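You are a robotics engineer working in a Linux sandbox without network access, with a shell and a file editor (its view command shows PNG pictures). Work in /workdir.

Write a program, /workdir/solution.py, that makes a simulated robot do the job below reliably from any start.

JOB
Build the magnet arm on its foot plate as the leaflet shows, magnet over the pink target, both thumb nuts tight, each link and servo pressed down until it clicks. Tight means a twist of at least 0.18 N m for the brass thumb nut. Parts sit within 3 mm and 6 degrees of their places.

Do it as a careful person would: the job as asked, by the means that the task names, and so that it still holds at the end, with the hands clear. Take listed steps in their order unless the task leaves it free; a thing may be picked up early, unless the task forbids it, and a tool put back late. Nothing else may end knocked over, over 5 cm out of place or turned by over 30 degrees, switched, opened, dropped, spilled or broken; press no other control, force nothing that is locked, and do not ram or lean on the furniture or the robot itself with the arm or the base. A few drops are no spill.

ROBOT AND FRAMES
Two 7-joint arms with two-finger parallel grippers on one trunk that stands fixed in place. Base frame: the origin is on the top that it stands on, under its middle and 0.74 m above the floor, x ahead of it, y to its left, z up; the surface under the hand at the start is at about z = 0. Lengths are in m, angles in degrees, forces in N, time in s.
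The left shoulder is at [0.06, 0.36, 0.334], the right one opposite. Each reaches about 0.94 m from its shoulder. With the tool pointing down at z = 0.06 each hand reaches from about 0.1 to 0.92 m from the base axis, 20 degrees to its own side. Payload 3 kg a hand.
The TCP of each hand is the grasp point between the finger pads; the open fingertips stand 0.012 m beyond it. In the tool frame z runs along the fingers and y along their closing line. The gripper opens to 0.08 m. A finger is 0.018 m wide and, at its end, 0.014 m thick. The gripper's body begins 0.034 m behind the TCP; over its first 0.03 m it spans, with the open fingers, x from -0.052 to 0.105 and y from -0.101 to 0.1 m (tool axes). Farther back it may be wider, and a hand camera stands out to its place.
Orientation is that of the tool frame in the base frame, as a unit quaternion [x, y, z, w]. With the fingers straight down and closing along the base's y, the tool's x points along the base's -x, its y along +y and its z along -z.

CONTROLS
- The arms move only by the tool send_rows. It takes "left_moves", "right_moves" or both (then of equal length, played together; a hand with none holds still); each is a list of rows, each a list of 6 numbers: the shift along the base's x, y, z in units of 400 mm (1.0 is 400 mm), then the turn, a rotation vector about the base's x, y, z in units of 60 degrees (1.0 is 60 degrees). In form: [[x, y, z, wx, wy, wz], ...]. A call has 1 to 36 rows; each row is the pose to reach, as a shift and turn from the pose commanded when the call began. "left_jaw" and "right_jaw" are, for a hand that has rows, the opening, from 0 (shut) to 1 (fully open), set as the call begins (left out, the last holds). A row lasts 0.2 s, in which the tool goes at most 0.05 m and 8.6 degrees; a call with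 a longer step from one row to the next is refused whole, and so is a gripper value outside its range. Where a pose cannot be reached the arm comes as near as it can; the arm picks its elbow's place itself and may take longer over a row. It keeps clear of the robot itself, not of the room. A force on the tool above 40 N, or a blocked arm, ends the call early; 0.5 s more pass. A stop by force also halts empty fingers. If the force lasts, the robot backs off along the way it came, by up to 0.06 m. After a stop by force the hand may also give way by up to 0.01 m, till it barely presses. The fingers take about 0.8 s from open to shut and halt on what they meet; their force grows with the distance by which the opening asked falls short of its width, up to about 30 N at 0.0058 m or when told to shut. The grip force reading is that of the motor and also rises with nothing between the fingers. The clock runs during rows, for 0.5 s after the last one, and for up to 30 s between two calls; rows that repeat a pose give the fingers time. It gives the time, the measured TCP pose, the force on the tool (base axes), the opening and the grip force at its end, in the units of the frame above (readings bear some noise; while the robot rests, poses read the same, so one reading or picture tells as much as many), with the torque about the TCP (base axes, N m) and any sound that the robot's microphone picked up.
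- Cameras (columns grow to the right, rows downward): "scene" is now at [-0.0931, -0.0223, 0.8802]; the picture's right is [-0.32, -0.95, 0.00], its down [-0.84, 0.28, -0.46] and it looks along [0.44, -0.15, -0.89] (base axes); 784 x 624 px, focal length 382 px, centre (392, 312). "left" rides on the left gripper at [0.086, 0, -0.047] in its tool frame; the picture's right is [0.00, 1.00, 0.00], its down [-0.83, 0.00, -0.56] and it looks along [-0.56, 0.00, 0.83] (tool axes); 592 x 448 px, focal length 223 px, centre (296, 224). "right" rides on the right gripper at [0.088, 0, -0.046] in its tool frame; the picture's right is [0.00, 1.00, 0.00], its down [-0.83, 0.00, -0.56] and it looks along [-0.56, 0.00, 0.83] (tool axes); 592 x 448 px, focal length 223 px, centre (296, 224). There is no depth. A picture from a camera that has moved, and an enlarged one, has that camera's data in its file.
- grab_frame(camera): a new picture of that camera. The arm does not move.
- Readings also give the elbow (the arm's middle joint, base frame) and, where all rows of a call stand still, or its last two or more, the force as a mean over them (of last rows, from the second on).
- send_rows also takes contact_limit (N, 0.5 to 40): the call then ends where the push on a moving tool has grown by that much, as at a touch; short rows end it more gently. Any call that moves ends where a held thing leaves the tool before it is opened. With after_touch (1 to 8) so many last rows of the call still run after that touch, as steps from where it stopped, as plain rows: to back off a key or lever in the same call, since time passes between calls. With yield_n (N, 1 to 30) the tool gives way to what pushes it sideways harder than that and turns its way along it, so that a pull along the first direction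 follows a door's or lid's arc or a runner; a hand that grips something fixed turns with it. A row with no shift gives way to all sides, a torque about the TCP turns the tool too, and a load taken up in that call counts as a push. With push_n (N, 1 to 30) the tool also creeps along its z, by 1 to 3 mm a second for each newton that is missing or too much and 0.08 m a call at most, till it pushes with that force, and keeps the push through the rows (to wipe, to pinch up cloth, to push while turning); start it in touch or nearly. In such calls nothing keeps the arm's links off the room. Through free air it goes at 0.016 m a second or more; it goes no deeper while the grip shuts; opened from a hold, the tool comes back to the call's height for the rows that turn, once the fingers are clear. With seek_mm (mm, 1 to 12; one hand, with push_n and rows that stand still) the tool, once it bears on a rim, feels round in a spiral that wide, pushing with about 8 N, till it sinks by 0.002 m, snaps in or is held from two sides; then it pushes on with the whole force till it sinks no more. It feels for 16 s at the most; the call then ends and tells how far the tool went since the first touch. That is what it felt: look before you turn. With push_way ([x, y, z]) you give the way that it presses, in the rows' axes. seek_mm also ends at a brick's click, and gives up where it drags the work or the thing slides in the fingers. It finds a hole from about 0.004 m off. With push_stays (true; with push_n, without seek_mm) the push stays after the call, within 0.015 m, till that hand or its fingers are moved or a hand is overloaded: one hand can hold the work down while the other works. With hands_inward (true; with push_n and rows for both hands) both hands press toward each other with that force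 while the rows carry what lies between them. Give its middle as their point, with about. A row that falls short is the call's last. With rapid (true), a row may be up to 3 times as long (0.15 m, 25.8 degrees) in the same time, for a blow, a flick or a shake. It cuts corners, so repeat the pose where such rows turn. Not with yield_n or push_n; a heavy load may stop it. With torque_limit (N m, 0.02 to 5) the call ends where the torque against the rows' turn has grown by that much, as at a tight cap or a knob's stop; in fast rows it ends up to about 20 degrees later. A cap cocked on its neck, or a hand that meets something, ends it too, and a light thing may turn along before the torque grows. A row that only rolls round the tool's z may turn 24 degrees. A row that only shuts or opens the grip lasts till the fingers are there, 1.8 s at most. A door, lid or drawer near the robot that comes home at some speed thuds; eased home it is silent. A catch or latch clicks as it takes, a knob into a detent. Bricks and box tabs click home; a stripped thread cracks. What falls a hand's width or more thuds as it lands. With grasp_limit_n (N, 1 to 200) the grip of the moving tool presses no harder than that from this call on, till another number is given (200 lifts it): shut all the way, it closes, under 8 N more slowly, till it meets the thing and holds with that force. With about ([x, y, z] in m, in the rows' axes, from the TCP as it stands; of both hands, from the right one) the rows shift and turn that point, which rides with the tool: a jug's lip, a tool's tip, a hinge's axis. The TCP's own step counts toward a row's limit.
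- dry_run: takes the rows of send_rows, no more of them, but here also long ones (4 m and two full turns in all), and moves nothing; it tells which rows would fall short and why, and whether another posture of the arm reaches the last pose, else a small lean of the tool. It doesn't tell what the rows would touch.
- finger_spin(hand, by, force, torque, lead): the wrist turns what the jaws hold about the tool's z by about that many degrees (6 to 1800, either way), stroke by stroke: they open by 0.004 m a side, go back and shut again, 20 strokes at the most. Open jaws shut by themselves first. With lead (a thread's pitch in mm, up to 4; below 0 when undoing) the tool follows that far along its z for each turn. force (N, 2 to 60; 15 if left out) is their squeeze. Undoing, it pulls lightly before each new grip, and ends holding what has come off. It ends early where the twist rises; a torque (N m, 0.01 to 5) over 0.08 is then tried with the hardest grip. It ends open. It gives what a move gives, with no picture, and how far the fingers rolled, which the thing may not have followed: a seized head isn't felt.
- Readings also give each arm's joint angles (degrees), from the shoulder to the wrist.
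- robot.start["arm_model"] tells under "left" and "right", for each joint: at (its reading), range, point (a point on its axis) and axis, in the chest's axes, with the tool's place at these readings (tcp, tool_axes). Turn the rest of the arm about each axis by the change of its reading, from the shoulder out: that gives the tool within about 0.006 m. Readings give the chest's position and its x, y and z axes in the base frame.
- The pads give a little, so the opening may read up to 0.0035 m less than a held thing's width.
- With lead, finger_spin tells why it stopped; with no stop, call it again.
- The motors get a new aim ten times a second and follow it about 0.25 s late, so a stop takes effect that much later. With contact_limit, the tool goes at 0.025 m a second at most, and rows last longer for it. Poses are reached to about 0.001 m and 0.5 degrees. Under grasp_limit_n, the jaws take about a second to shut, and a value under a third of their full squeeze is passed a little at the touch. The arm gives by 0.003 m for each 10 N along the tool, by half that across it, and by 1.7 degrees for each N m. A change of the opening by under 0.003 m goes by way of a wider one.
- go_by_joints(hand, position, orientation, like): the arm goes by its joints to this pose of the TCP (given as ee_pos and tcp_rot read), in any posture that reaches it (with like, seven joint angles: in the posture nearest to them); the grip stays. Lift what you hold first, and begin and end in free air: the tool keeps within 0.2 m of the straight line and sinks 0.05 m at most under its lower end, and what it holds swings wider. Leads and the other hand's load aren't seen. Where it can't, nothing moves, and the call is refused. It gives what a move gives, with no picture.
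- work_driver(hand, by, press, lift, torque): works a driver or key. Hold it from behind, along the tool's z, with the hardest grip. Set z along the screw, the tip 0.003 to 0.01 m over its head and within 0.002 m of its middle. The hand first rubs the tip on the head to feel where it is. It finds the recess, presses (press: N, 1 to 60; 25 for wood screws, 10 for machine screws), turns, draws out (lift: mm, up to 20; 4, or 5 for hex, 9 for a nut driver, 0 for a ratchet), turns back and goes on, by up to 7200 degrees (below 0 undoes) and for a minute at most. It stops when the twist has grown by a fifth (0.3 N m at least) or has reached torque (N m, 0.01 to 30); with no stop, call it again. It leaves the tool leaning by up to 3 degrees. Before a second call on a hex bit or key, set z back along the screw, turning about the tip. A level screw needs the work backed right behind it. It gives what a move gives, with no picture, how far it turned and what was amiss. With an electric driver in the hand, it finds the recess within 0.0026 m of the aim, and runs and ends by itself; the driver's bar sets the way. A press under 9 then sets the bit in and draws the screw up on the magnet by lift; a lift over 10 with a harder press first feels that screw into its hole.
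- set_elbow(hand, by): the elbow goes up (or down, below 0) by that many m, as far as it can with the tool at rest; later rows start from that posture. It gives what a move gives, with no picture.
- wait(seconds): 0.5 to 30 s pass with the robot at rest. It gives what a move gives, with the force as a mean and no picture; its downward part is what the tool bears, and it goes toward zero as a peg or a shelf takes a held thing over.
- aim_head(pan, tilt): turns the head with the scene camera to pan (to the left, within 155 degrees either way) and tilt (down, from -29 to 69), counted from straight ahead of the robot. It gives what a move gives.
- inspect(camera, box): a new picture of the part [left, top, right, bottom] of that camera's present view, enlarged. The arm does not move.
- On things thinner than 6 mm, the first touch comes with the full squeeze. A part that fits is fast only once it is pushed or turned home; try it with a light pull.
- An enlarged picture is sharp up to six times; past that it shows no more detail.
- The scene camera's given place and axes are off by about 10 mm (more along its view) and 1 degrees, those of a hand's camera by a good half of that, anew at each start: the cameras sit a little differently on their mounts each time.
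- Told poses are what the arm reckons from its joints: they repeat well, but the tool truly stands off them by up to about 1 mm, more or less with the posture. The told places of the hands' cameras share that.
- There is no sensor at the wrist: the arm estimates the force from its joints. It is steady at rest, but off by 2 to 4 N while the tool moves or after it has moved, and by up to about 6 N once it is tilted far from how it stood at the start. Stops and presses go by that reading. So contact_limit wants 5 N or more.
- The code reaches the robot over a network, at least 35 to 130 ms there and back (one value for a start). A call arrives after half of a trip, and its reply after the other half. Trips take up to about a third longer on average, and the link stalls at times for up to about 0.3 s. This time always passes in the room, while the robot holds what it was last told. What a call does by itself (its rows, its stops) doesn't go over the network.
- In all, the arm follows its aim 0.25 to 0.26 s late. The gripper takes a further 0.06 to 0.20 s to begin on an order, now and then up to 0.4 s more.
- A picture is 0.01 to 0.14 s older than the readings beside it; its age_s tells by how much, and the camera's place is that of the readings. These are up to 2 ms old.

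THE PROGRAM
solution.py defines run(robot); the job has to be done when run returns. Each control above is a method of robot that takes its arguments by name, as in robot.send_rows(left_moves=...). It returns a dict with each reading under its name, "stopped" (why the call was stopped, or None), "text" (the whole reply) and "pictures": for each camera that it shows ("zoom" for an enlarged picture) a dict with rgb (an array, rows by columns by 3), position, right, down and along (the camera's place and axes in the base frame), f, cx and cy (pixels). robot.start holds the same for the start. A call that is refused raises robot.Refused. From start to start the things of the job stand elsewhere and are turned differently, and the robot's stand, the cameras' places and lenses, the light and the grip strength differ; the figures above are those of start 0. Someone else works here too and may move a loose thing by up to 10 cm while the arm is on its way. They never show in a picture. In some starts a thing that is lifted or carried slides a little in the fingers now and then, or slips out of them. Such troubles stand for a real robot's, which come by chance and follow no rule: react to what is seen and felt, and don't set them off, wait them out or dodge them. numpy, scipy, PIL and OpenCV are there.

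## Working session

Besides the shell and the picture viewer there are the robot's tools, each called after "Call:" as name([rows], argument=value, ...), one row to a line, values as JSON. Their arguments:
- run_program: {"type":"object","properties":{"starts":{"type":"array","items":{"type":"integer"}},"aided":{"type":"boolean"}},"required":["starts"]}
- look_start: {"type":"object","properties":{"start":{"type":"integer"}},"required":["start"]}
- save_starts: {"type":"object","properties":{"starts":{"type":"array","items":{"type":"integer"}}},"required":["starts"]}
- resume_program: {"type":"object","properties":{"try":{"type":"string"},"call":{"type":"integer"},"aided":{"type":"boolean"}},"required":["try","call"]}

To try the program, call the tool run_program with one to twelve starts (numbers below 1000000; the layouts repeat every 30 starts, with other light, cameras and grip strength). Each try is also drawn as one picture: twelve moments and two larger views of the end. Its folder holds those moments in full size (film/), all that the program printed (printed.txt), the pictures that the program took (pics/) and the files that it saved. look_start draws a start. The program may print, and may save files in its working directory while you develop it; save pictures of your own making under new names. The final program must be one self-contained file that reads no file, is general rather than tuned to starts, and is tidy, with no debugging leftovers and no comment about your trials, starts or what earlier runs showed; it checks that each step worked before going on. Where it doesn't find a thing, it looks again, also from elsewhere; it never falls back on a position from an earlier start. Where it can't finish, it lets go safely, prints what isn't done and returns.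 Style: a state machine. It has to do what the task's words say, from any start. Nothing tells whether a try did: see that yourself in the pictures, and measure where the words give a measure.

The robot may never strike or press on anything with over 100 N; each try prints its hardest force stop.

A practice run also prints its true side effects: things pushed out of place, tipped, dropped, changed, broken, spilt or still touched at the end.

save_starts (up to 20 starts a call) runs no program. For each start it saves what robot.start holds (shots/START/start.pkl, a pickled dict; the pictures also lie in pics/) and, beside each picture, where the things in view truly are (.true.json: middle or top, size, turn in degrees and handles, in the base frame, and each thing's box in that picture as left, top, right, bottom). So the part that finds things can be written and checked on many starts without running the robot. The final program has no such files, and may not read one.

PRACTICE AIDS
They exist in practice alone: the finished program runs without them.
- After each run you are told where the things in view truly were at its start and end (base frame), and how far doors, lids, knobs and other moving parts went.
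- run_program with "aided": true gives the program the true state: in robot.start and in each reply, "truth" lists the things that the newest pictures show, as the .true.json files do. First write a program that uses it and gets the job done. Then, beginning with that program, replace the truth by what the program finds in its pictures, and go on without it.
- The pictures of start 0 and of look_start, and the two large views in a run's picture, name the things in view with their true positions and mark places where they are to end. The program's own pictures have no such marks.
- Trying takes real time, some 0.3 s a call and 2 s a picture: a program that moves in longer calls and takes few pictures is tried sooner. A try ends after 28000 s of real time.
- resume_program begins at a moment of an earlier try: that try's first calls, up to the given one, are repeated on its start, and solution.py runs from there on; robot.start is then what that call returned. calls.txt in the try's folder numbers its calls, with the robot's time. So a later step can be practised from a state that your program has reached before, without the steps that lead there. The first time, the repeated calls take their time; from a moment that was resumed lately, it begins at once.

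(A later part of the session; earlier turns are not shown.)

```bash
cd /workdir; cat src/0_doc.txt; cat src/l_job.py
```

```text
"""Builds the magnet arm on its foot plate.

A state machine (Job) surveys the table, calibrates the cameras on the foot plate and then takes the parts
one by one, in the leaflet's order: it plans a hand and a grip, measures the part and its seat by fitting
edge models to close-up pictures, inserts it, presses or tightens it and looks whether it sits.
Whatever goes wrong leads to RECOVER, which backs out, looks again and plans anew.
"""
# ---------------------------------------------------------------- the job

PITCH = 0.8 * MM
TIGHT = 0.2
OVER_TABLE = 5 * MM
DIPS = MM * np.array([(0, 0, 0), (0, -1, 0), (0, 1, 0), (1, 0, 0), (-1, 0, 0), *product((-1.4, 1.4), (-1.4, 1.4), [0])])


class State(Enum):
    SURVEY = auto()
    CALIBRATE = auto()
    SEARCH = auto()
    CHOOSE = auto()
    APPROACH = auto()
    GRASP = auto()
    TUG = auto()
    ALIGN = auto()
    SET_DOWN = auto()
    INSERT = auto()
    PRESS = auto()
    TIGHTEN = auto()
    RELEASE = auto()
    RECOVER = auto()
    INSPECT = auto()
    GIVE_UP = auto()
    DONE = auto()


class Job:
    """The state machine. Each state is the method of that name and returns the next state."""

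    PATIENCE = 20

    def __init__(self, robot):
        self.rig, self.scene = Rig(robot), Scene()
        self.finder, self.planner = Finder(self.rig, self.scene), Planner(self.rig, self.scene)
        self.uncalibrated, self.head_sighting, self.mapped = list(self.rig.arms), None, False
        self.plan, self.focus, self.plate_headings = None, np.zeros(3), {}
        self.effort, self.trouble, self.troubled_state = Counter(), None, None
        self.clicks_before, self.tries, self.wrong_way_up = 0, 0, False

    @property
    def due(self):
        """The number of the step that is to be done next."""
        return len(self.scene.built)

    @property
    def at_end(self):
        """Whether that step is one at the end of the arm's overhang."""
        return self.due >= FIRST_AT_END

    def run(self, state=State.SURVEY):
        while state is not State.DONE:
            if state in (State.RECOVER, State.CHOOSE) and self.effort[self.due] > self.PATIENCE:
                state = State.GIVE_UP
            DEV[0].state(self, state)  #D
            try:
                state = getattr(self, state.name.lower())()
            except Exception as trouble:
                DEV[0].log("TROUBLE", trouble)  #D
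                DEV[0].error(trouble)  #D
                self.trouble, self.troubled_state = trouble, state
                self.effort[self.due] += 1
                state = State.DONE if state is State.GIVE_UP else State.RECOVER

    def free_space(self, arm, without=()):
        """Parks the other arm and gives the space that this one may move in."""
        self.scene.space(self.rig.other(arm)).park()
        return self.scene.space(arm, without)

    def park_both(self):
        for arm in self.rig.arms:
            self.scene.space(arm).park()

    # ---- getting to know the table

    def survey(self):
        """Takes the arms out of the head's view and finds the leaflets, the wall and the foot plate."""
        head = self.rig.head
        for arm in self.rig.arms:
            if not arm.parked:
                arm.glide(raised(arm.pose, 0.08))
        self.park_both()
        head.aim((0, -15, 15)[self.effort[0] % 3], 62)
        self.finder.landmarks(head.lens)
        for strip in self.finder.strips(-0.1):
            found = self.finder.identify(head, self.finder.ground(head, strip), PLATE, PLATE)
            if found:
                view, fit = found
                self.head_sighting = Sighting(view.told, inverse(view.pose) @ fit.pose, fit.weight)
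                place = view.eye + (fit.pose[:3, 3] - view.eye) * view.eye[2] / (view.eye[2] - fit.pose[2, 3])
                self.scene.built = [Thing(PLATE, level(frame(place, fit.pose[:3, :3])))]
                return State.CALIBRATE
        raise Trouble("the foot plate is not to be seen")

    def calibrate(self):
        """Finds how a hand's camera sits on its mount, from pictures of the plate while the wrist turns."""
        arm, plate = self.uncalibrated[0], self.scene.built[0]
        space, sightings, guess = self.free_space(arm), [], plate.pose
        along = 0.05 + SIDES[arm.name] * (0.02 + 0.02 * (self.effort[1] % 3))
        for farther, wrist in ((0.09, -45), (0, -45), (0, 75), (0, -165)):
            spot = carry(guess, (along + SIDES[arm.name] * farther, 0, 0.16))
            joints = space.nearest_posture(tool_down(spot, 180), PARKED)
            if joints is None:
                continue
            joints[6] = wrist
            space.travel(arm.kinematics.pose(joints), joints)
            view = arm.look(plate.corners, 0.02)
            for shifts in [(0, 0)], product((-0.015, 0, 0.015), (-0.012, 0.012)):
                fit = best_fit(view, PLATE, [plate.pose @ frame((x, y, 0)) for x, y in shifts], 0.012,
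                               lambda pose: stiffness(pose, (15, 15, 15), (2, 2, 3)), arm.blinkers())
                if fit.score > 0.62:
                    break
            DEV[0].found(arm, view, PLATE, fit)  #D
            if fit.score > 0.55:
                sightings.append(Sighting(view.told, inverse(view.pose) @ fit.pose, fit.weight))
                first = len(self.uncalibrated) == len(self.rig.arms)
                arm.correction, plate.pose = reconcile(sightings, guess, 0.015 if first else 0.004)
        if len(sightings) < 3:
            raise Trouble(f"the {arm.name} camera does not show the foot plate well")
        self.uncalibrated.remove(arm)
        self.plate_headings[arm] = heading(plate.pose)
        if self.uncalibrated:
            return State.CALIBRATE
        head = self.rig.head
        head.correction = reconcile([self.head_sighting], plate.pose, 0.0005)[0]
        self.park_both()
        self.finder.landmarks(head.look())
        self.focus = plate.middle
        return State.SEARCH

    def look_out(self, spot, facing, height=0.38):
        """Brings a hand's camera over the table to look at a spot, and returns that arm or None."""
        options = []
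        for space in self.planner.spaces(()):
            for yaw in facing + np.arange(-150, 181, 30):
                pose = tool_down(spot + height * UP, yaw) @ frame((0.37 * height, 0, 0))
                joints, cost = space.postures(pose)
                if len(joints) and space.hand_room(pose, 0.08) > 0.03:
                    options.append((cost.min() + abs(yaw - facing) / 12, space, pose, joints[cost.argmin()]))
        if not options:
            return None
        _, space, pose, joints = min(options, key=lambda option: option[0])
        self.free_space(space.arm).travel(pose, joints)
        space.arm.jaws(0.08)
        return space.arm

    def views(self):
        """Cameras with their pictures of the table: of a hand that is out, of the head, then from more and more places.
        A thing for which there was no plan is first looked at from near by."""
        if self.troubled_state is State.CHOOSE:
            self.look_out(self.focus * (1, 1, 0), 90 * self.effort[self.due], 0.26)
        for arm in self.rig.arms:
            if not arm.parked:
                yield arm, arm.look()
        self.park_both()
        for strip in self.finder.strips(self.focus[1]):
            yield self.rig.head, strip
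        spots = [np.array([x, y, 0]) for x in (0.14, 0.36) for y in np.arange(self.scene.walls.side + 0.14, 0.5, 0.22)]
        spots.sort(key=lambda spot: math.dist(spot, self.focus))
        rounds = [(self.focus * (0, 1, 0) + (0.3, 0.13 * side, 0), 25 * side) for side in SIDES.values()]
        for spot, facing in rounds + [(spot, facing) for facing in (0, 180) for spot in spots]:
            arm = self.look_out(spot, facing)
            if arm:
                yield arm, arm.look()

    def search(self):
        """Looks for the missing parts: everywhere for the one that is due, a little for the others.
        The first time it also maps what else stands on the table."""
        scene, hand_views, kind = self.scene, 0, STEPS[self.due].kind

        def found():
            return any(thing.kind is kind for thing in scene.loose)

        for camera, view in self.views() if scene.missing() else ():
            with suppress(Trouble):
                self.finder.scan(camera, view)
            hand_views += camera is not self.rig.head
            enough = 2 if not scene.missing() else 4 if self.mapped else 12
            if found() and (hand_views >= enough or (self.mapped and not scene.missing())):
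                break
        if not self.mapped:
            self.finder.map_clutter()
            self.mapped = True
        if not found():
            scene.fallen.update(scene.missing())
            scene.loose = [thing for thing in scene.loose if thing.kind in (BLOCK, CORE)]
            self.effort[self.due] += 6
            raise Trouble(f"the {kind.name} is not to be found")
        return State.CHOOSE

    # ---- moving one part

    def choose(self):
        self.plan, self.wrong_way_up = None, False
        if self.due == len(STEPS) or self.rig.loosened:
            return State.INSPECT
        due = [thing for thing in self.scene.loose if thing.kind is STEPS[self.due].kind]
        if not due:
            return State.SEARCH
        self.effort[self.due] += 1
        self.plan, self.tries = self.planner.next_plan(due), 0
        self.focus = (self.plan.thing if self.plan else due[0]).middle
        if not self.plan:
            self.scene.forget(due[0])
            raise Trouble(f"no hand can bring the {due[0].kind.name} to its seat")
        DEV[0].plan(self.plan)  #D
        return State.APPROACH

    def pick_access(self, space):
        thing, grip = self.plan.thing, self.plan.grip
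        access = space.approach(thing, grip)
        if not access:
            raise Trouble(f"there is no room to grasp the {thing.kind.name}")
        return thing.pose @ grip.pose, access

    def locate(self, view, reach, doubt=False):
        """Measures the planned thing's pose anew."""
        thing = self.plan.thing
        fit = self.finder.refit(self.plan.arm, view, thing, reach, doubt)
        DEV[0].found(self.plan.arm, view, thing.kind, fit)  #D
        if fit.score < 0.4:
            self.scene.forget(thing)
            raise Mishap(f"the {thing.kind.name} is not where it was")
        thing.pose = fit.pose
        thing.laid()

    def approach(self):
        """Brings the open hand over the thing, making sure that it and its neighbours are still there."""
        arm, thing, grip = self.plan.arm, self.plan.thing, self.plan.grip
        self.free_space(arm)
        pose, access = self.pick_access(self.scene.space(arm, [thing]))
        arm.jaws(grip.opening)
        self.scene.space(arm).travel(access.far, access.joints)
        known = len(self.scene.loose)
        self.finder.drop_the_moved(arm, arm.look())
        if len(self.scene.loose) < known:
            raise Mishap("something on the table has been moved")
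        self.locate(arm.look(thing.corners, 0.015), 0.006, doubt=True)
        if gap(pose, thing.pose @ grip.pose)[1] > 20:
            return State.CHOOSE
        pose, access = self.pick_access(self.scene.space(arm, [thing]))
        if not (self.scene.space(arm, [thing]).can_glide(pose) and arm.can_reach(pose)):
            raise Trouble(f"the {arm.name} hand cannot get to the {thing.kind.name} this way")
        self.plan.retreat = unit(access.far[:3, 3] - pose[:3, 3])
        arm.glide(frame(0.04 * self.plan.retreat) @ pose, 0.1)
        self.locate(arm.look(thing.corners, 0.008), 0.003)
        return State.GRASP

    def grasp(self):
        arm, thing, grip = self.plan.arm, self.plan.thing, self.plan.grip
        pose = thing.pose @ grip.pose
        arm.glide(frame(0.032 * self.plan.retreat) @ pose, 0.1)
        arm.shift(arm.way_to(pose), 0.025, contact_limit=9)
        DEV[0].pose("down", arm, pose)  #D
        self.scene.forget(thing)
        if gap(arm.pose, pose)[0] > 3 * MM:
            raise Trouble(f"the fingers met something over the {thing.kind.name}")
        if grip.loose:
            return State.TUG
        arm.jaws(0)
        DEV[0].pose("shut", arm, pose, grip.width)  #D
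        if not -2.5 * MM < arm.width - grip.width < 1.5 * MM:
            raise Trouble(f"the fingers did not close well on the {thing.kind.name}")
        arm.load = Load(thing.kind, inverse(grip.pose), grip.width)
        if self.plan.step and self.scene.has_entered(thing):
            self.plan.goal = min(thing.kind.alike(self.plan.goal), key=lambda seat: gap(seat, thing.pose)[1])
            self.plan.goal[:2, 3] = thing.pose[:2, 3]
            self.clicks_before = self.rig.clicks
            return self.fastening
        self.plan.retreat = None
        arm.shift(lift_of(thing.kind) * UP, 0.06)
        return State.ALIGN

    def tug(self):
        """Draws a loosely held thing along the table, lets it go and looks for it again."""
        plan, arm = self.plan, self.plan.arm
        lifted, end = raised(arm.pose, tug_lift(plan.thing)), plan.goal @ plan.grip.pose
        drawn = frame((end - lifted)[:3, 3] * (1, 1, 0)) @ lifted
        try:
            arm.stay(7, jaw=0, grasp_limit_n=8)
            DEV[0].pose("shut", arm, arm.pose, plan.grip.width)  #D
            for pose in lifted, drawn, raised(end, 4 * MM):
                if arm.shift(arm.way_to(pose), 0.025, contact_limit=9):
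                    break
            DEV[0].pose("tugged", arm, plan.goal @ plan.grip.pose)  #D
        finally:
            arm.stay(4, jaw=max(arm.width + 0.01, plan.grip.opening), grasp_limit_n=200)
        self.leave(plan)
        return State.SEARCH

    def share_seen(self, tool):
        """How much of the seat the camera would see past the fingers and their load, from a pose of the tool."""
        arm, parent = self.plan.arm, self.scene.built[self.plan.step.on]
        lens = arm.lens_at(tool)
        points = carry(parent.pose, parent.shape.seen_from(carry(inverse(parent.pose), lens.eye), 3)[1])
        points = points[np.linalg.norm(points - self.mouth, axis=1) < 0.05]
        blockers = arm.blinkers(tool) + [Thing(arm.load.kind, tool @ arm.load.pose)]
        seen = lens.shows(lens.pixels(points), 10) & ~hidden_by(blockers, points, lens.eye)
        return seen.sum() / max(1, len(points))

    def sight_line(self):
        """A tool pose over the goal, and its posture, from which the camera sees the seat well; another at each try."""
        plan, arm, pose = self.plan, self.plan.arm, self.tool_at_goal()
        space, above = self.scene.space(arm, snug=True), raised(pose, plan.hover)
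        access = space.access(raised(pose, plan.short if plan.step else OVER_TABLE), above, arm.width)
        if not access:
            raise Trouble(f"the {arm.name} hand cannot reach the goal with this grip")
        if not plan.step:
            return above, access.joints
        side, options = unit(pose[:3, 1] * (1, 1, 0)), []
< truncated lines 319-364 >
... fit, moved=untwist(inverse(thing.pose) @ fit.pose) * 1000)  #D
        return fit

    def measure_seat(self, view):
        """Measures the part that the held one goes onto, and moves the goal with it. On the upright of the arm
        the joints' play is used to keep the arm pointing along the plate."""
        arm, step = self.plan.arm, self.plan.step
        parent = self.scene.built[step.on]
        fit = self.measure_built(arm, view, parent)
        if fit.score < 0.35:
            raise Trouble(f"the {parent.kind.name} is not to be made out")
        pose = level(fit.pose)
        if step.finish is Finish.CLICK and parent.kind is not YELLOW_LINK:
            pose = pose @ turn("z", np.clip((self.plate_headings[arm] - heading(pose) + 90) % 180 - 90, -0.5, 0.5))
        self.plan.goal = min(step.kind.alike(pose @ step.seat), key=lambda seat: gap(seat, self.plan.goal)[1])

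    def tool_at_goal(self):
        return self.plan.goal @ inverse(self.plan.arm.load.pose)

    def align(self):
        """Carries the part over its goal and measures both in one picture."""
        arm, step = self.plan.arm, self.plan.step
        self.tries += 1
        self.scene.space(arm).travel(*self.sight_line())
        points = arm.held.corners
        if step:
            near = self.scene.built[step.on].corners
            points = np.r_[points, near[np.linalg.norm(near - self.mouth, axis=1) < 0.075]]
        view = arm.look(points, 0.01)
        self.measure_load(view)
        if not step:
            return State.SET_DOWN
        self.measure_seat(view)
        return State.INSERT

    def let_go(self, thing):
        """Opens the hand and draws it off a thing: straight up if that is clear, else back along the fingers."""
        arm, opening = self.plan.arm, self.plan.grip.opening
        arm.load = None
        arm.jaws(opening)
        arm.glide(raised(arm.pose, 0.05) if thing.is_open_above(arm.pose, opening) else backed(arm.pose, 0.04), 0.08)

    def lower(self, height):
        """Lowers the held part until it is some way over its goal, ready to stop at a touch."""
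        arm = self.plan.arm
        arm.glide(raised(self.tool_at_goal(), max(height, min(self.height(), height + 0.025))), 0.08)
        if arm.shift(arm.way_to(raised(self.tool_at_goal(), height)), 0.025, contact_limit=8):
            raise Trouble(f"the {arm.load.kind.name} met something on its way down")

    def set_down(self):
        plan, arm = self.plan, self.plan.arm
        self.lower(0.008)
        arm.shift(arm.way_to(raised(self.tool_at_goal(), -2 * MM)), 0.015, contact_limit=6)
        DEV[0].pose("set", arm, self.tool_at_goal())  #D
        if self.height() > 4 * MM:
            raise Trouble(f"the {arm.load.kind.name} met something over the table")
        plan.thing = Thing(arm.load.kind, plan.settled).laid()
        self.let_go(plan.thing)
        self.scene.loose.append(plan.thing)
        self.locate(arm.look(plan.thing.corners, 0.012), 0.005)
        return State.CHOOSE

    def height(self):
        """How far the held part still stands over its goal."""
        return self.plan.arm.held.pose[2, 3] - self.plan.goal[2, 3]

    @property
    def fastening(self):
        return State.TIGHTEN if self.plan.step.finish is Finish.TIGHTEN else State.PRESS

    def is_in(self):
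        """Whether the held part has passed the mouth of its seat."""
        step = self.plan.step
        return self.clicked() or self.height() < (step.depth - (8 if step.finish is Finish.WEIGHT else 2.5)) * MM

    def gently(self, speed):
        """A speed for going down into a seat. A leaning hand gives way less, so at the overhang's end it creeps."""
        return 0.004 if self.at_end and lean(self.plan.arm.pose) > 35 else speed

    def dip(self, aside, **feeling):
        """Lowers the held part from just over the mouth of its seat, pushes lightly if it bears on the rim,
        and tells whether it is in."""
        arm, step = self.plan.arm, self.plan.step
        over = frame(aside) @ raised(self.tool_at_goal(), (step.depth + 3) * MM)
        arm.glide(over, 0.05)
        arm.trim(over, arm.load.pose[:3, 3])
        DEV[0].seat("over", self)  #D
        arm.shift(-(13 if step.finish is Finish.WEIGHT else 9) * MM * UP, self.gently(0.008), contact_limit=6)
        DEV[0].seat("mouth", self)  #D
        if not self.is_in() and step.finish is not Finish.WEIGHT:
            arm.stay(2 if feeling else 6, push_n=8, push_way=[0, 0, -1], **feeling)
            DEV[0].seat("seek", self)  #D
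        return self.is_in()

    def insert(self):
        """Brings the part into the mouth of its seat. The hand may feel round on the rim for the way in, except at
        the end of the overhang: that would be dragged off, so the part is dipped at one place after another."""
        arm, step = self.plan.arm, self.plan.step
        arm.glide(raised(self.tool_at_goal(), self.plan.hover), 0.1)
        self.lower((step.depth + 8) * MM)
        self.measure_load(arm.look(arm.held.corners, 0.008))
        self.clicks_before = self.rig.clicks
        if not (any(map(self.dip, DIPS)) if self.at_end else self.dip(DIPS[0], seek_mm=3)):
            raise Trouble(f"the {step.kind.name} does not find its way in")
        return self.fastening

    def clicked(self):
        return self.rig.clicks > self.clicks_before

    def press(self):
        """Presses the part home. Where no click is heard, a light pull tells whether it is fast all the same."""
        arm, step = self.plan.arm, self.plan.step
        if self.height() > MM and not self.clicked():
            beyond = MM - self.plan.short if step.finish is Finish.WEIGHT else 3 * MM
            arm.shift(-(self.height() + beyond) * UP, self.gently(0.02), contact_limit=6)
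            DEV[0].seat("slide", self)  #D
        if step.finish is Finish.CLICK:
            for share in (0.4, 0.7, 1):
                if not self.clicked():
                    arm.stay(6, push_n=share * step.force, push_way=[0, 0, -1])
                    DEV[0].seat(f"push{share}", self)  #D
            home = self.height() < 2 * MM
            if not (self.clicked() or (home and arm.shift(6 * MM * UP, 0.005, contact_limit=5))):
                self.wrong_way_up = home and step.kind.reversible and step.kind in self.scene.fallen
                raise Trouble(f"the {step.kind.name} does not click")
        elif step.finish is Finish.PUSH:
            arm.stay(8, push_n=step.force, push_way=[0, 0, -1])
            DEV[0].seat("push", self)  #D
            if self.height() > 3.5 * MM:
                raise Trouble(f"the {step.kind.name} does not go all the way in")
        elif self.height() > (step.depth - 35) * MM:
            raise Trouble(f"the {step.kind.name} does not slide in")
        return State.RELEASE

    def regrip_nut(self, centre):
        """Takes the nut afresh, with the fingers straight down and the wrist wound back."""
        arm, grip = self.plan.arm, self.plan.grip
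        arm.jaws(grip.width + 5 * MM)
        if lean(arm.pose) > 1:
            arm.glide(tool_down(centre, heading(arm.pose)), 0.05)
        arm.roll(-max(10, arm.wrist_room()[1]))
        arm.glide(tool_down(centre, heading(arm.pose)), 0.05)
        arm.jaws(0)
        if abs(arm.width - grip.width) > 2.5 * MM:
            raise Trouble("the fingers have lost the nut")

    def knurl(self):
        """The fit of the nut on its stud, with the true turn of its knurl."""
        arm, nut = self.plan.arm, Thing(NUT, raised(self.plan.goal, MM))
        return self.measure_built(arm, arm.look(nut.corners, 0.008), nut)

    def nut_holds(self):
        """Whether the nut takes the twist that is asked for, and then stands still while the fingers slide on it.
        The twist alone is read too roughly. A nut that follows the fingers shifts its knurl by half a tooth."""
        arm, tooth = self.plan.arm, 360 / NUT.folds
        if "torque" not in arm.roll(30, 2.5, torque_limit=TIGHT):
            return False
        before = self.knurl()
        arm.roll(1.5 * tooth, 10)
        after = self.knurl()
        turned = (after.spin - before.spin + tooth / 2) % tooth - tooth / 2
        DEV[0].log("   knurl", turned, before.score, after.score)  #D
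        return min(before.score, after.score) > 0.5 and abs(turned) < 0.22 * tooth

    def tighten(self):
        """Screws the nut down with strokes of the wrist, as tight as the fingers can turn it."""
        arm, grip = self.plan.arm, self.plan.grip
        centre, seated = (arm.held.pose @ grip.pose)[:3, 3], (self.plan.goal @ grip.pose)[2, 3]
        arm.load, resists = None, False
        if lean(arm.pose) > 2 or math.dist(arm.pose[:2, 3], centre[:2]) > 1.5 * MM:
            self.regrip_nut(centre)
        for _ in range(24):
            if resists and self.nut_holds():
                arm.roll(max(10, arm.wrist_room()[0]), 12, torque_limit=4 * TIGHT)
                DEV[0].pose("tight", arm, arm.pose)  #D
                return State.RELEASE
            room = arm.wrist_room()[0]
            resists = "torque" in arm.roll(max(10, room), sink=0.7 * MM, torque_limit=TIGHT)
            centre[2] = max(seated, centre[2] - PITCH * (room - arm.wrist_room()[0]) / 360)
            DEV[0].pose("stroke", arm, tool_down(centre, heading(arm.pose)), room - arm.wrist_room()[0], arm.joints)  #D
            self.regrip_nut(centre)
        raise Trouble("the nut does not get tight")

    def release(self):
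        """Lets go and looks whether the part sits in its seat."""
        arm, step = self.plan.arm, self.plan.step
        thing = Thing(step.kind, self.plan.goal)
        if step.kind is CORE:
            thing.pose = frame(thing.pose[:3, 3]) @ turn("z", heading(arm.held.pose))
        self.let_go(thing)
        fit = self.measure_built(arm, arm.look(thing.corners, 0.01), thing)
        off = fit.pose[:3, 3] - thing.pose[:3, 3]
        if fit.score < 0.36 or abs(off[2]) > 3.5 * MM or math.hypot(*off[:2]) > (3.5 + 2.5 * self.at_end) * MM:
            raise Trouble(f"the {step.kind.name} does not sit in its seat")
        self.scene.built.append(Thing(step.kind, self.scene.seat(self.due)))
        return State.CHOOSE

    # ---- trouble, and the end

    def way_back(self):
        """A plan that sets the held part down as it lay: at its old place on the table, or else in a clearing."""
        thing, arm = self.plan.thing, self.plan.arm
        places = [] if thing.in_block or thing.floor > 0.015 else [thing.pose]
        places += [thing.kind.grounded(frame(clearing) @ turn("z", yaw) @ frame(-thing.middle) @ thing.pose)
                   for clearing, yaw in product(self.planner.clearings(thing) or [thing.middle], (0, 90, -90, 180))]
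        space = self.scene.space(arm, snug=True)

        def within_reach(place):
            tool = place @ inverse(arm.load.pose)
            return space.access(raised(tool, OVER_TABLE), raised(tool, hover_over(None)), arm.width)

        place = next(filter(within_reach, places), places[0])
        settled = thing.kind.reversed(place) if self.wrong_way_up else place
        return replace(self.plan, goal=place, settled=settled, step=None, short=0.0)

    def back_out(self):
        """Lifts the held part off its goal to try again, or to set it down and take it anew if that is of no use."""
        plan, arm = self.plan, self.plan.arm
        if math.dist(arm.held.pose[:2, 3], plan.goal[:2, 3]) < 0.02 and self.height() < plan.hover - 0.005:
            held_fast = arm.shift((plan.hover - self.height()) * UP, 0.025, contact_limit=2 + 4 * min(self.tries, 4))
            if held_fast and plan.step and self.height() < plan.step.depth * MM:
                self.tries += 1
                return self.fastening
        if self.rig.loosened or self.wrong_way_up or (self.tries >= 3 and not plan.thing.in_block):
            self.planner.dislike(plan)
            self.plan, self.tries = self.way_back(), 0
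        return State.ALIGN

    def leave(self, plan, touched=True):
        """Drops a plan: opens its hand and takes it up, away from whatever lies under it."""
        arm, self.plan = plan.arm, None
        if touched:
            self.scene.fallen.add(plan.thing.kind)
            self.focus = arm.pose[:3, 3] * (1, 1, 0)
        if arm.parked:
            return
        arm.jaws(max(arm.width, plan.grip.opening))
        if plan.retreat is not None and lean(arm.pose) > 20:
            arm.shift(0.04 * plan.retreat, 0.025, contact_limit=10)
        arm.shift(0.03 * UP, 0.025, contact_limit=10)
        for pose in self.scene.space(arm).exits(arm.pose, arm.joints)[:3][-1][0][1:]:
            arm.glide(pose, 0.1)

    def recover(self):
        """Backs out of whatever went wrong and goes on from where things stand."""
        plan = self.plan
        if plan and plan.arm.load:
            return self.back_out()
        if plan:
            self.planner.dislike(plan, 0.25 if isinstance(self.trouble, Mishap) else 1)
            self.leave(plan, self.troubled_state is not State.APPROACH)
        if not self.scene.built:
            return State.SURVEY
        return State.CALIBRATE if self.uncalibrated else State.SEARCH if self.due < len(STEPS) else State.INSPECT

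    def inspect(self):
        """Takes the hands away and looks whether the arm still stands as it was built.
        If a joint was heard to come loose, the parts that are gone from its top are due again."""
        head, built = self.rig.head, self.scene.built
        self.park_both()
        view = head.look(np.concatenate([thing.corners for thing in built]), 0.01)

        def astray(thing):
            return self.measure_built(head, view, thing, 0.005).score < 0.33

        while self.rig.loosened and len(built) >= FIRST_FRAIL and astray(built[-1]):
            self.scene.fallen.add(built.pop().kind)
        self.rig.loosened = False
        if self.due < len(STEPS):
            return State.SEARCH
        names = [thing.kind.name for thing in built if thing.kind in (YELLOW_LINK, BRACKET) and astray(thing)]
        print("Not in place at the end: " + ", ".join(names) if names else "The magnet arm is built.")
        return State.DONE

    def give_up(self):
        """Tells what is not done, sets down what is held and takes the hands away."""
        undone = [step.kind.name for step in STEPS[max(1, self.due):]] or ["taking the hands away"]
        print(f"Stopped because {self.trouble or 'no move helped'}. Not done: {', '.join(undone)}.")
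        if self.plan and self.plan.arm.load:
            with suppress(Trouble):
                self.plan = self.way_back()
                self.align()
                self.set_down()
        if self.plan and self.plan.arm.load:
            with suppress(Trouble):
                self.plan.arm.shift(-self.plan.arm.held.floor * UP, 0.025, contact_limit=5)
                self.let_go(self.plan.arm.held)
        self.park_both()
        return State.DONE


def run(robot):
    Job(robot).run()
```

```bash
cd /workdir; sed -n 305,362p src/l_job.py; cat src/k_planner.py
```

```text
        space, above = self.scene.space(arm, snug=True), raised(pose, plan.hover)
        access = space.access(raised(pose, plan.short if plan.step else OVER_TABLE), above, arm.width)
        if not access:
            raise Trouble(f"the {arm.name} hand cannot reach the goal with this grip")
        if not plan.step:
            return above, access.joints
        side, options = unit(pose[:3, 1] * (1, 1, 0)), []
        for x, y in product((0, -25, 25, -60, 60), (0, -35, 35, -60, 60)):
            look = frame((x * np.cross(side, UP) + y * side) * MM) @ above
            joints, arrived = arm.kinematics.glide(access.joints, look)
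            cost = space.awkwardness(joints)[0] / 100 + (math.hypot(x, y) / 135) ** 2
            within_reach = arrived[0] and cost < 1
            if x == y == 0 or (within_reach and space.stroke_room(above, look, arm.width, arm.load) > 8 * MM):
                options.append((cost - self.share_seen(look), look, joints[0]))
        options.sort(key=lambda option: option[0])
        DEV[0].log("sight", [(round(o[0], 2), np.round((o[1] - above)[:2, 3] * 1000)) for o in options[:3]], len(options))  #D
        return options[(self.tries - 1) % 3 % len(options)][1:]

    @property
    def mouth(self):
        """Where the held part's foot stands when it first meets its seat."""
        return self.plan.goal[:3, 3] + self.plan.step.depth * MM * UP

    def measure_load(self, view):
        """Measures how the part lies in the fingers, also if it has slid or swung between the pads."""
        arm, kind = self.plan.arm, self.plan.arm.load.kind

        def fit_with(slides, swings, reach, slide, swing):
            spread = np.array([0.4, swing, 0.5])
            if kind.round:
                spread = np.maximum(spread, 6 * np.abs(arm.load.pose[:3, 2]))
            spins = (0, 30) if kind is CORE and len(slides) > 1 else (0,)
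            swung = [arm.pose @ PAD @ turn("y", angle) @ inverse(PAD) @ arm.load.pose for angle in swings]
            guesses = [raised(pose, -down * MM) @ turn("z", spin) for down, pose, spin in product(slides, swung, spins)]
            return best_fit(view, kind, guesses, reach, lambda pose: stiffness(
                pose, (slide, 1, slide), spread, arm.pose[:3, :3], kind.folds == 360), arm.blinkers())

        fit = fit_with([0], [0], 0.003, 1.5, 0.4)
        for enough, *search in (0.8, [0], [0], 0.004, 4, 4), (0.6, [0, 6, 12, 18], [0, -12, 12, -25, 25], 0.005, 5, 7):
            if fit.score < enough:
                slid = fit_with(*search)
                fit = slid if slid.score > fit.score + 0.05 and slid.count > 0.6 * fit.count else fit
        DEV[0].found(arm, view, kind, fit, moved=untwist(inverse(arm.pose) @ fit.pose @ inverse(arm.load.pose)) * 1000)  #D
        if fit.score < 0.35:
            raise Trouble(f"the {kind.name} is not to be made out in the hand")
        arm.load.pose = inverse(arm.pose) @ fit.pose

    def measure_built(self, arm, view, thing, reach=0.003):
        """The fit of a part that should stand in its seat."""
        spin = {NUT: 8, CORE: 8}.get(thing.kind, 1.2)
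        prior = partial(stiffness, shift=(2, 2, 1.5), tilt=(0.3, 0.3, spin), spinless=thing.kind is COIL)
        fit = best_fit(view, thing.kind, [thing.pose], reach, prior, self.finder.blockers(arm, thing))
        DEV[0].found(arm, view, thing.kind, fit, moved=untwist(inverse(thing.pose) @ fit.pose) * 1000)  #D
        return fit

    def measure_seat(self, view):
        """Measures the part that the held one goes onto, and moves the goal with it. On the upright of the arm
        the joints' play is used to keep the arm pointing along the plate."""
# ---------------------------------------------------------------- choosing hands, grips and places

@dataclass
class Plan:
    """A hand takes a thing to a goal: the seat of a step, or (with no step) a place on the table."""
    thing: Thing
    arm: Arm
    grip: Grip
    goal: np.ndarray
    settled: np.ndarray
    step: Step | None
    cost: float
    short: float = 0.0
    retreat: np.ndarray | None = None

    @property
    def hover(self):
        """How high over its goal the thing is looked at."""
        return hover_over(self.step)


def hover_over(step):
    return max(0.06, step.depth * MM + 0.03) if step else 0.04


def first(plans):
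    return next(filter(None, plans), None)


def cheapest(plans, among=None):
    return min(islice(filter(None, plans), among), key=lambda plan: plan.cost, default=None)


def easier(plan, than):
    return plan if plan and plan.cost < than.cost - 12 else None


class Planner:
    """Decides what to move next. Plans that went wrong are liked less from then on."""

    def __init__(self, rig, scene):
        self.rig, self.scene = rig, scene
        self.setbacks, self.bad_places, self.random = Counter(), [], np.random.default_rng(0)

    def spaces(self, without, until=0, snug=False):
        return [self.scene.space(arm, without, until, 0.5 * MM, snug) for arm in self.rig.arms]

    def dislike(self, plan, blame=1.0):
        self.setbacks[plan.arm, plan.grip] += 6 * blame
        self.setbacks[plan.arm, plan.thing.kind] += 2 * blame
        if blame == 1 and not plan.step:
            self.bad_places.append(plan.goal[:3, 3])

    def picks(self, thing, grips, spaces, bound, useful=bool):
        """The ways to take a thing, each with its cost, as long as one could still cost less than bound()."""
        poses = {grip: thing.pose @ grip.pose for grip in grips}
        costs = {grip: grip.cost + lean(pose) / 10 for grip, pose in poses.items()
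                 if lean(pose) < 62 and table_room(pose, grip.opening) > 0 and useful(grip)}
        for grip in sorted(costs, key=costs.get):
            if costs[grip] > bound():
                return
            for space in spaces:
                access = space.approach(thing, grip)
                if access:
                    setbacks = self.setbacks[space.arm, grip] + self.setbacks[space.arm, thing.kind]
                    cost = costs[grip] + access.cost + setbacks
                    if not (grip.loose or self.scene.has_entered(thing)):
                        cost += space.lift_cost(poses[grip], access.joints, grip, thing.kind)
                    if cost < math.inf:
                        yield space, grip, cost

    def pick_cost(self, thing, until=0, without=(), useful=bool):
        least, spaces = math.inf, self.spaces([thing, *without], until)
        for *_, cost in islice(self.picks(thing, thing.grips, spaces, lambda: least - 8, useful), 20):
            least = min(least, cost)
        return least

    def transfer(self, thing, goals, step, spaces, spaces_at_goal):
        """The best plan that takes a thing to one of the goals(grip), or None."""
        best, compared, at_goal = None, 0, dict(zip(spaces, spaces_at_goal))

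        def bound():
            return best.cost if best else math.inf

        for space, grip, cost in self.picks(thing, thing.grips, spaces, lambda: bound() - 9, goals):
            for goal in goals(grip):
                pose = goal.pose @ grip.pose
                total = cost + goal.cost + lean(pose) / 10
                stroke = raised(pose, goal.short), raised(pose, hover_over(step))
                access = total < bound() and at_goal[space].access(*stroke, grip.opening)
                if access and total + access.cost < bound():
                    best = Plan(thing, space.arm, grip, goal.pose, goal.settled, step, total + access.cost, goal.short)
            compared += bool(best)
            if compared > 16:
                break
        return best

    def seat_is_free(self, thing, without=()):
        """Whether a hand will have room at a thing's seat, for a nut all the way round."""
        number = self.scene.step_of(thing)
        step, seats = STEPS[number], thing.kind.alike(self.scene.seat(number))
        spaces, grips = self.spaces([thing, *without], number, True), [grip for grip in thing.kind.grips if grip.seats]
        if step.finish is Finish.TIGHTEN:
            return min(spaces[0].hand_room(seat @ grips[0].pose, grips[0].width + 8 * MM) for seat in seats) > MM
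        return any(space.access(seat @ grip.pose, raised(seat @ grip.pose, hover_over(step)), grip.opening)
                   for grip, seat, space in product(grips, seats, spaces))

    def install(self, thing, without=()):
        """The best plan that takes a thing straight to its seat when its step is due, or None."""
        number = self.scene.step_of(thing)
        seats = thing.kind.alike(self.scene.seat(number))
        shorts = [0] + [short for short in (8, 16, 32) if not thing.upright and short < STEPS[number].depth - 30]

        def goals(grip):
            return [Goal(seat, seat, short / 4, short * MM) for short, seat in product(shorts, seats)
                    if grip.seats and lean(seat @ grip.pose) < 78]

        spaces = [self.spaces([thing, *without], number, snug) for snug in (False, True)]
        return self.transfer(thing, goals, STEPS[number], *spaces)

    def neighbours(self, thing, place):
        """The other parts near a place that could be moved, the nearest first."""
        distance = {other: math.dist(other.middle[:2], place[:2]) for other in self.scene.loose
                    if other is not thing and other.kind is not BLOCK and not other.in_block}
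        return [other for other in sorted(distance, key=distance.get) if distance[other] < 0.2]

    def seat_neighbours(self, thing):
        return self.neighbours(thing, self.scene.seat(self.scene.step_of(thing))[:3, 3])

    def places(self, thing):
        """Places on the table for a thing, how far it stays clear of all else there, and how little each is liked:
        they should be roomy, near it, and not near the tower, the walls or the arms' feet."""
        scene, places = self.scene, Ground.PLACES[::10, ::10].reshape(-1, 3)
        obstacles = np.r_[scene.obstacles([thing]), scene.obstacles([thing], len(STEPS)), MAST, self.rig.feet]
        taken = (~grown(scene.bare, 12) | (Ground.X[:, None] < 0.06)).astype(np.uint8)
        for x, y, _, radius in obstacles[obstacles[:, 2] < 0.3]:
            cv2.circle(taken, (round((y - Ground.Y[0]) / Ground.CELL), round((x - Ground.X[0]) / Ground.CELL)),
                       math.ceil(radius / Ground.CELL), 1, -1)
        room = cv2.distanceTransform(1 - taken, cv2.DIST_L2, 5)[::10, ::10].ravel() * Ground.CELL - thing.shape.radius
        cost = 0.06 * np.linalg.norm(places - thing.middle, axis=1) - np.minimum(room, 0.09)
        cost += 0.5 * np.maximum(0, 0.2 - scene.walls.room(places))
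        shunned = [(arm.kinematics.shoulder, 0.28) for arm in self.rig.arms] + [(scene.built[0].pose[:3, 3], 0.17)]
        for centre, radius in shunned:
            cost += 0.5 * np.maximum(0, radius - np.linalg.norm(places[:, :2] - centre[:2], axis=1))
        order = np.argsort(cost)
        return places[order], room[order], cost[order]

    def clearings(self, thing):
        """The best free places for a thing, well apart from each other and from those that did not work."""
        places, room, _ = self.places(thing)
        passed, chosen = [thing.middle] + self.bad_places, []
        for place in places[room > 0.01]:
            if len(chosen) < 12 and min(math.dist(place[:2], other[:2]) for other in passed + chosen) > 0.05:
                chosen.append(place)
        return chosen

    def prospect(self, thing, ignored):
        """The cost of a thing's next move: to its seat or, if it has fallen over, to a less tilted rest."""
        plan, rests = self.install(thing, ignored), thing.kind.rests_up_to(tilt(thing.pose) - 7)
        return min(plan.cost if plan else math.inf, self.pick_cost(
            thing, 0, ignored, lambda grip: any(thing.kind.landing(grip, rest) for rest in rests)))

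    def move_to(self, thing, place, rest, spaces, ignored):
        """A plan that lays a thing in a rest at a place, turned so that it can go on from there; or None."""
        turns = [frame(place) @ turn("z", heading(thing.pose) + yaw) for yaw in range(0, 360, 30)]
        twins = [np.eye(4)] + [turn("z", 180)] * (thing.kind.folds == 2 and rest == 0)

        def goals(grip):
            landing = thing.kind.landing(grip, rest)
            return [landing.moved(motion) for motion in turns] if landing else []

        found = []
        for _ in range(4):
            plan = self.transfer(thing, goals, None, spaces, spaces)
            if not plan:
                break
            onward = self.prospect(Thing(thing.kind, plan.settled).laid(), ignored)
            if onward < math.inf:
                found.append(replace(plan, cost=plan.cost + max(0, onward - 15)))
            if onward < 22:
                break
            used = plan.settled @ inverse(thing.kind.landing(plan.grip, rest).settled)
            turns = [motion for motion in turns if min(gap(motion @ twin, used)[1] for twin in twins) > 45]
        return cheapest(found)

    def relocation(self, thing, righting=-10):
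        """A plan that moves a thing to a clearing, where it lies less tilted by `righting` degrees or more; or None."""
        rests = thing.kind.rests_up_to(tilt(thing.pose) - righting)
        if not rests or self.pick_cost(thing) == math.inf:
            return None
        spaces, places = self.spaces([thing]), self.clearings(thing)
        ignored = [thing] + ([] if self.seat_is_free(thing) else self.seat_neighbours(thing))
        return first(cheapest((self.move_to(thing, place, rest, spaces, ignored) for place in places), 3)
                     for rest in rests)

    def tug(self, thing):
        """A plan that drags a thing out of a tight spot to a better place nearby, and tips it if it lies askew."""
        places, _, costs = self.places(thing)
        shifts, askew = (places - thing.middle) * (1, 1, 0), (tilt(thing.pose) + 45) % 90 - 45
        tip = math.copysign(0.3, askew) * (abs(askew) > 20) * unit(np.cross(thing.pose[:3, 2], UP))
        tipping = frame(thing.middle) @ twist(np.r_[0, 0, 0, tip]) @ frame(-thing.middle)
        tipped = thing.kind.grounded(tipping @ thing.pose)
        distance = np.linalg.norm(shifts, axis=1)
        better = tip.any() | ((distance > 0.025) & (costs < costs[distance.argmin()] - 0.008))
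        wanted = np.flatnonzero((distance < 0.22) & better)
        wanted = wanted[np.sort(thinned(shifts[wanted], 0.035))]
        best, grips = None, thing.loose_grips(self.random)
        for space, grip, cost in islice(self.picks(thing, grips, self.spaces([thing]), lambda: 30), 60):
            joints = space.approach(thing, grip).joints
            for shift, extra in zip(shifts[wanted], 200 * (costs[wanted] - costs.min())):
                if best and cost + extra > best.cost:
                    break
                if space.can_tug(thing, grip, joints, shift):
                    goal = frame(shift) @ tipped
                    if space.hand_room(raised(goal @ grip.pose, tug_lift(thing)), grip.opening) < 0:
                        goal, extra = thing.kind.grounded(frame(shift) @ thing.pose), extra + 15
                    best = cheapest([best, Plan(thing, space.arm, grip, goal, goal, None, cost + extra)])
        return best

    def make_room(self, near, helps):
        """A plan that moves one of some parts, or the first of several, whose going helps; or None."""
        groups = [[other] for other in near] + [near[:count] for count in range(2, len(near) + 1)]
        return first(first(map(self.relocation, group)) for group in groups if helps(group))

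    def make_room_at(self, thing):
        stuck = self.pick_cost(thing) == math.inf
        return self.make_room(self.neighbours(thing, thing.middle), lambda group: (
            self.pick_cost(thing, 0, group) < math.inf if stuck else self.install(thing, group)))

    def rescue(self):
        """A plan that moves a part which the growing arm would soon put out of reach, or None."""
        for thing in self.scene.loose:
            number = self.scene.step_of(thing)
            if len(self.scene.built) < number < len(STEPS):
                later = self.pick_cost(thing, number)
                if later > 18 and self.pick_cost(thing) < later - 6:
                    plan = self.relocation(thing)
                    if plan:
                        return plan
        return None

    def options(self, due):
        """Plans for the parts that are due (None where there is no such plan), the best sort first."""
        due = [thing for thing in due if self.scene.over_seat(thing) < math.inf] or due
        yield self.rescue()
        if not self.seat_is_free(due[0]):
            yield self.make_room(self.seat_neighbours(due[0]), partial(self.seat_is_free, due[0]))
        standing, lying = [thing for thing in due if thing.upright], [thing for thing in due if not thing.upright]
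        plan = (cheapest(map(self.install, standing)) or first(self.relocation(thing, 7) for thing in lying)
                or cheapest(map(self.install, lying)) or first(map(self.relocation, due)))
        if plan and plan.cost > 28 and plan.step:
            yield easier(self.relocation(plan.thing), plan)
        if plan and plan.cost > 28 and self.pick_cost(plan.thing) > 28:
            yield easier(self.tug(plan.thing), plan)
        yield plan
        yield first(map(self.make_room_at, due))
        yield first(map(self.tug, due))

    def next_plan(self, due):
        """The best plan, with smaller margins around things only if there is no other; or None."""
        for self.scene.caution in (1.0, 0.3, 0.0):
            plan = first(self.options(due))
            if plan:
                return plan
        return None
```

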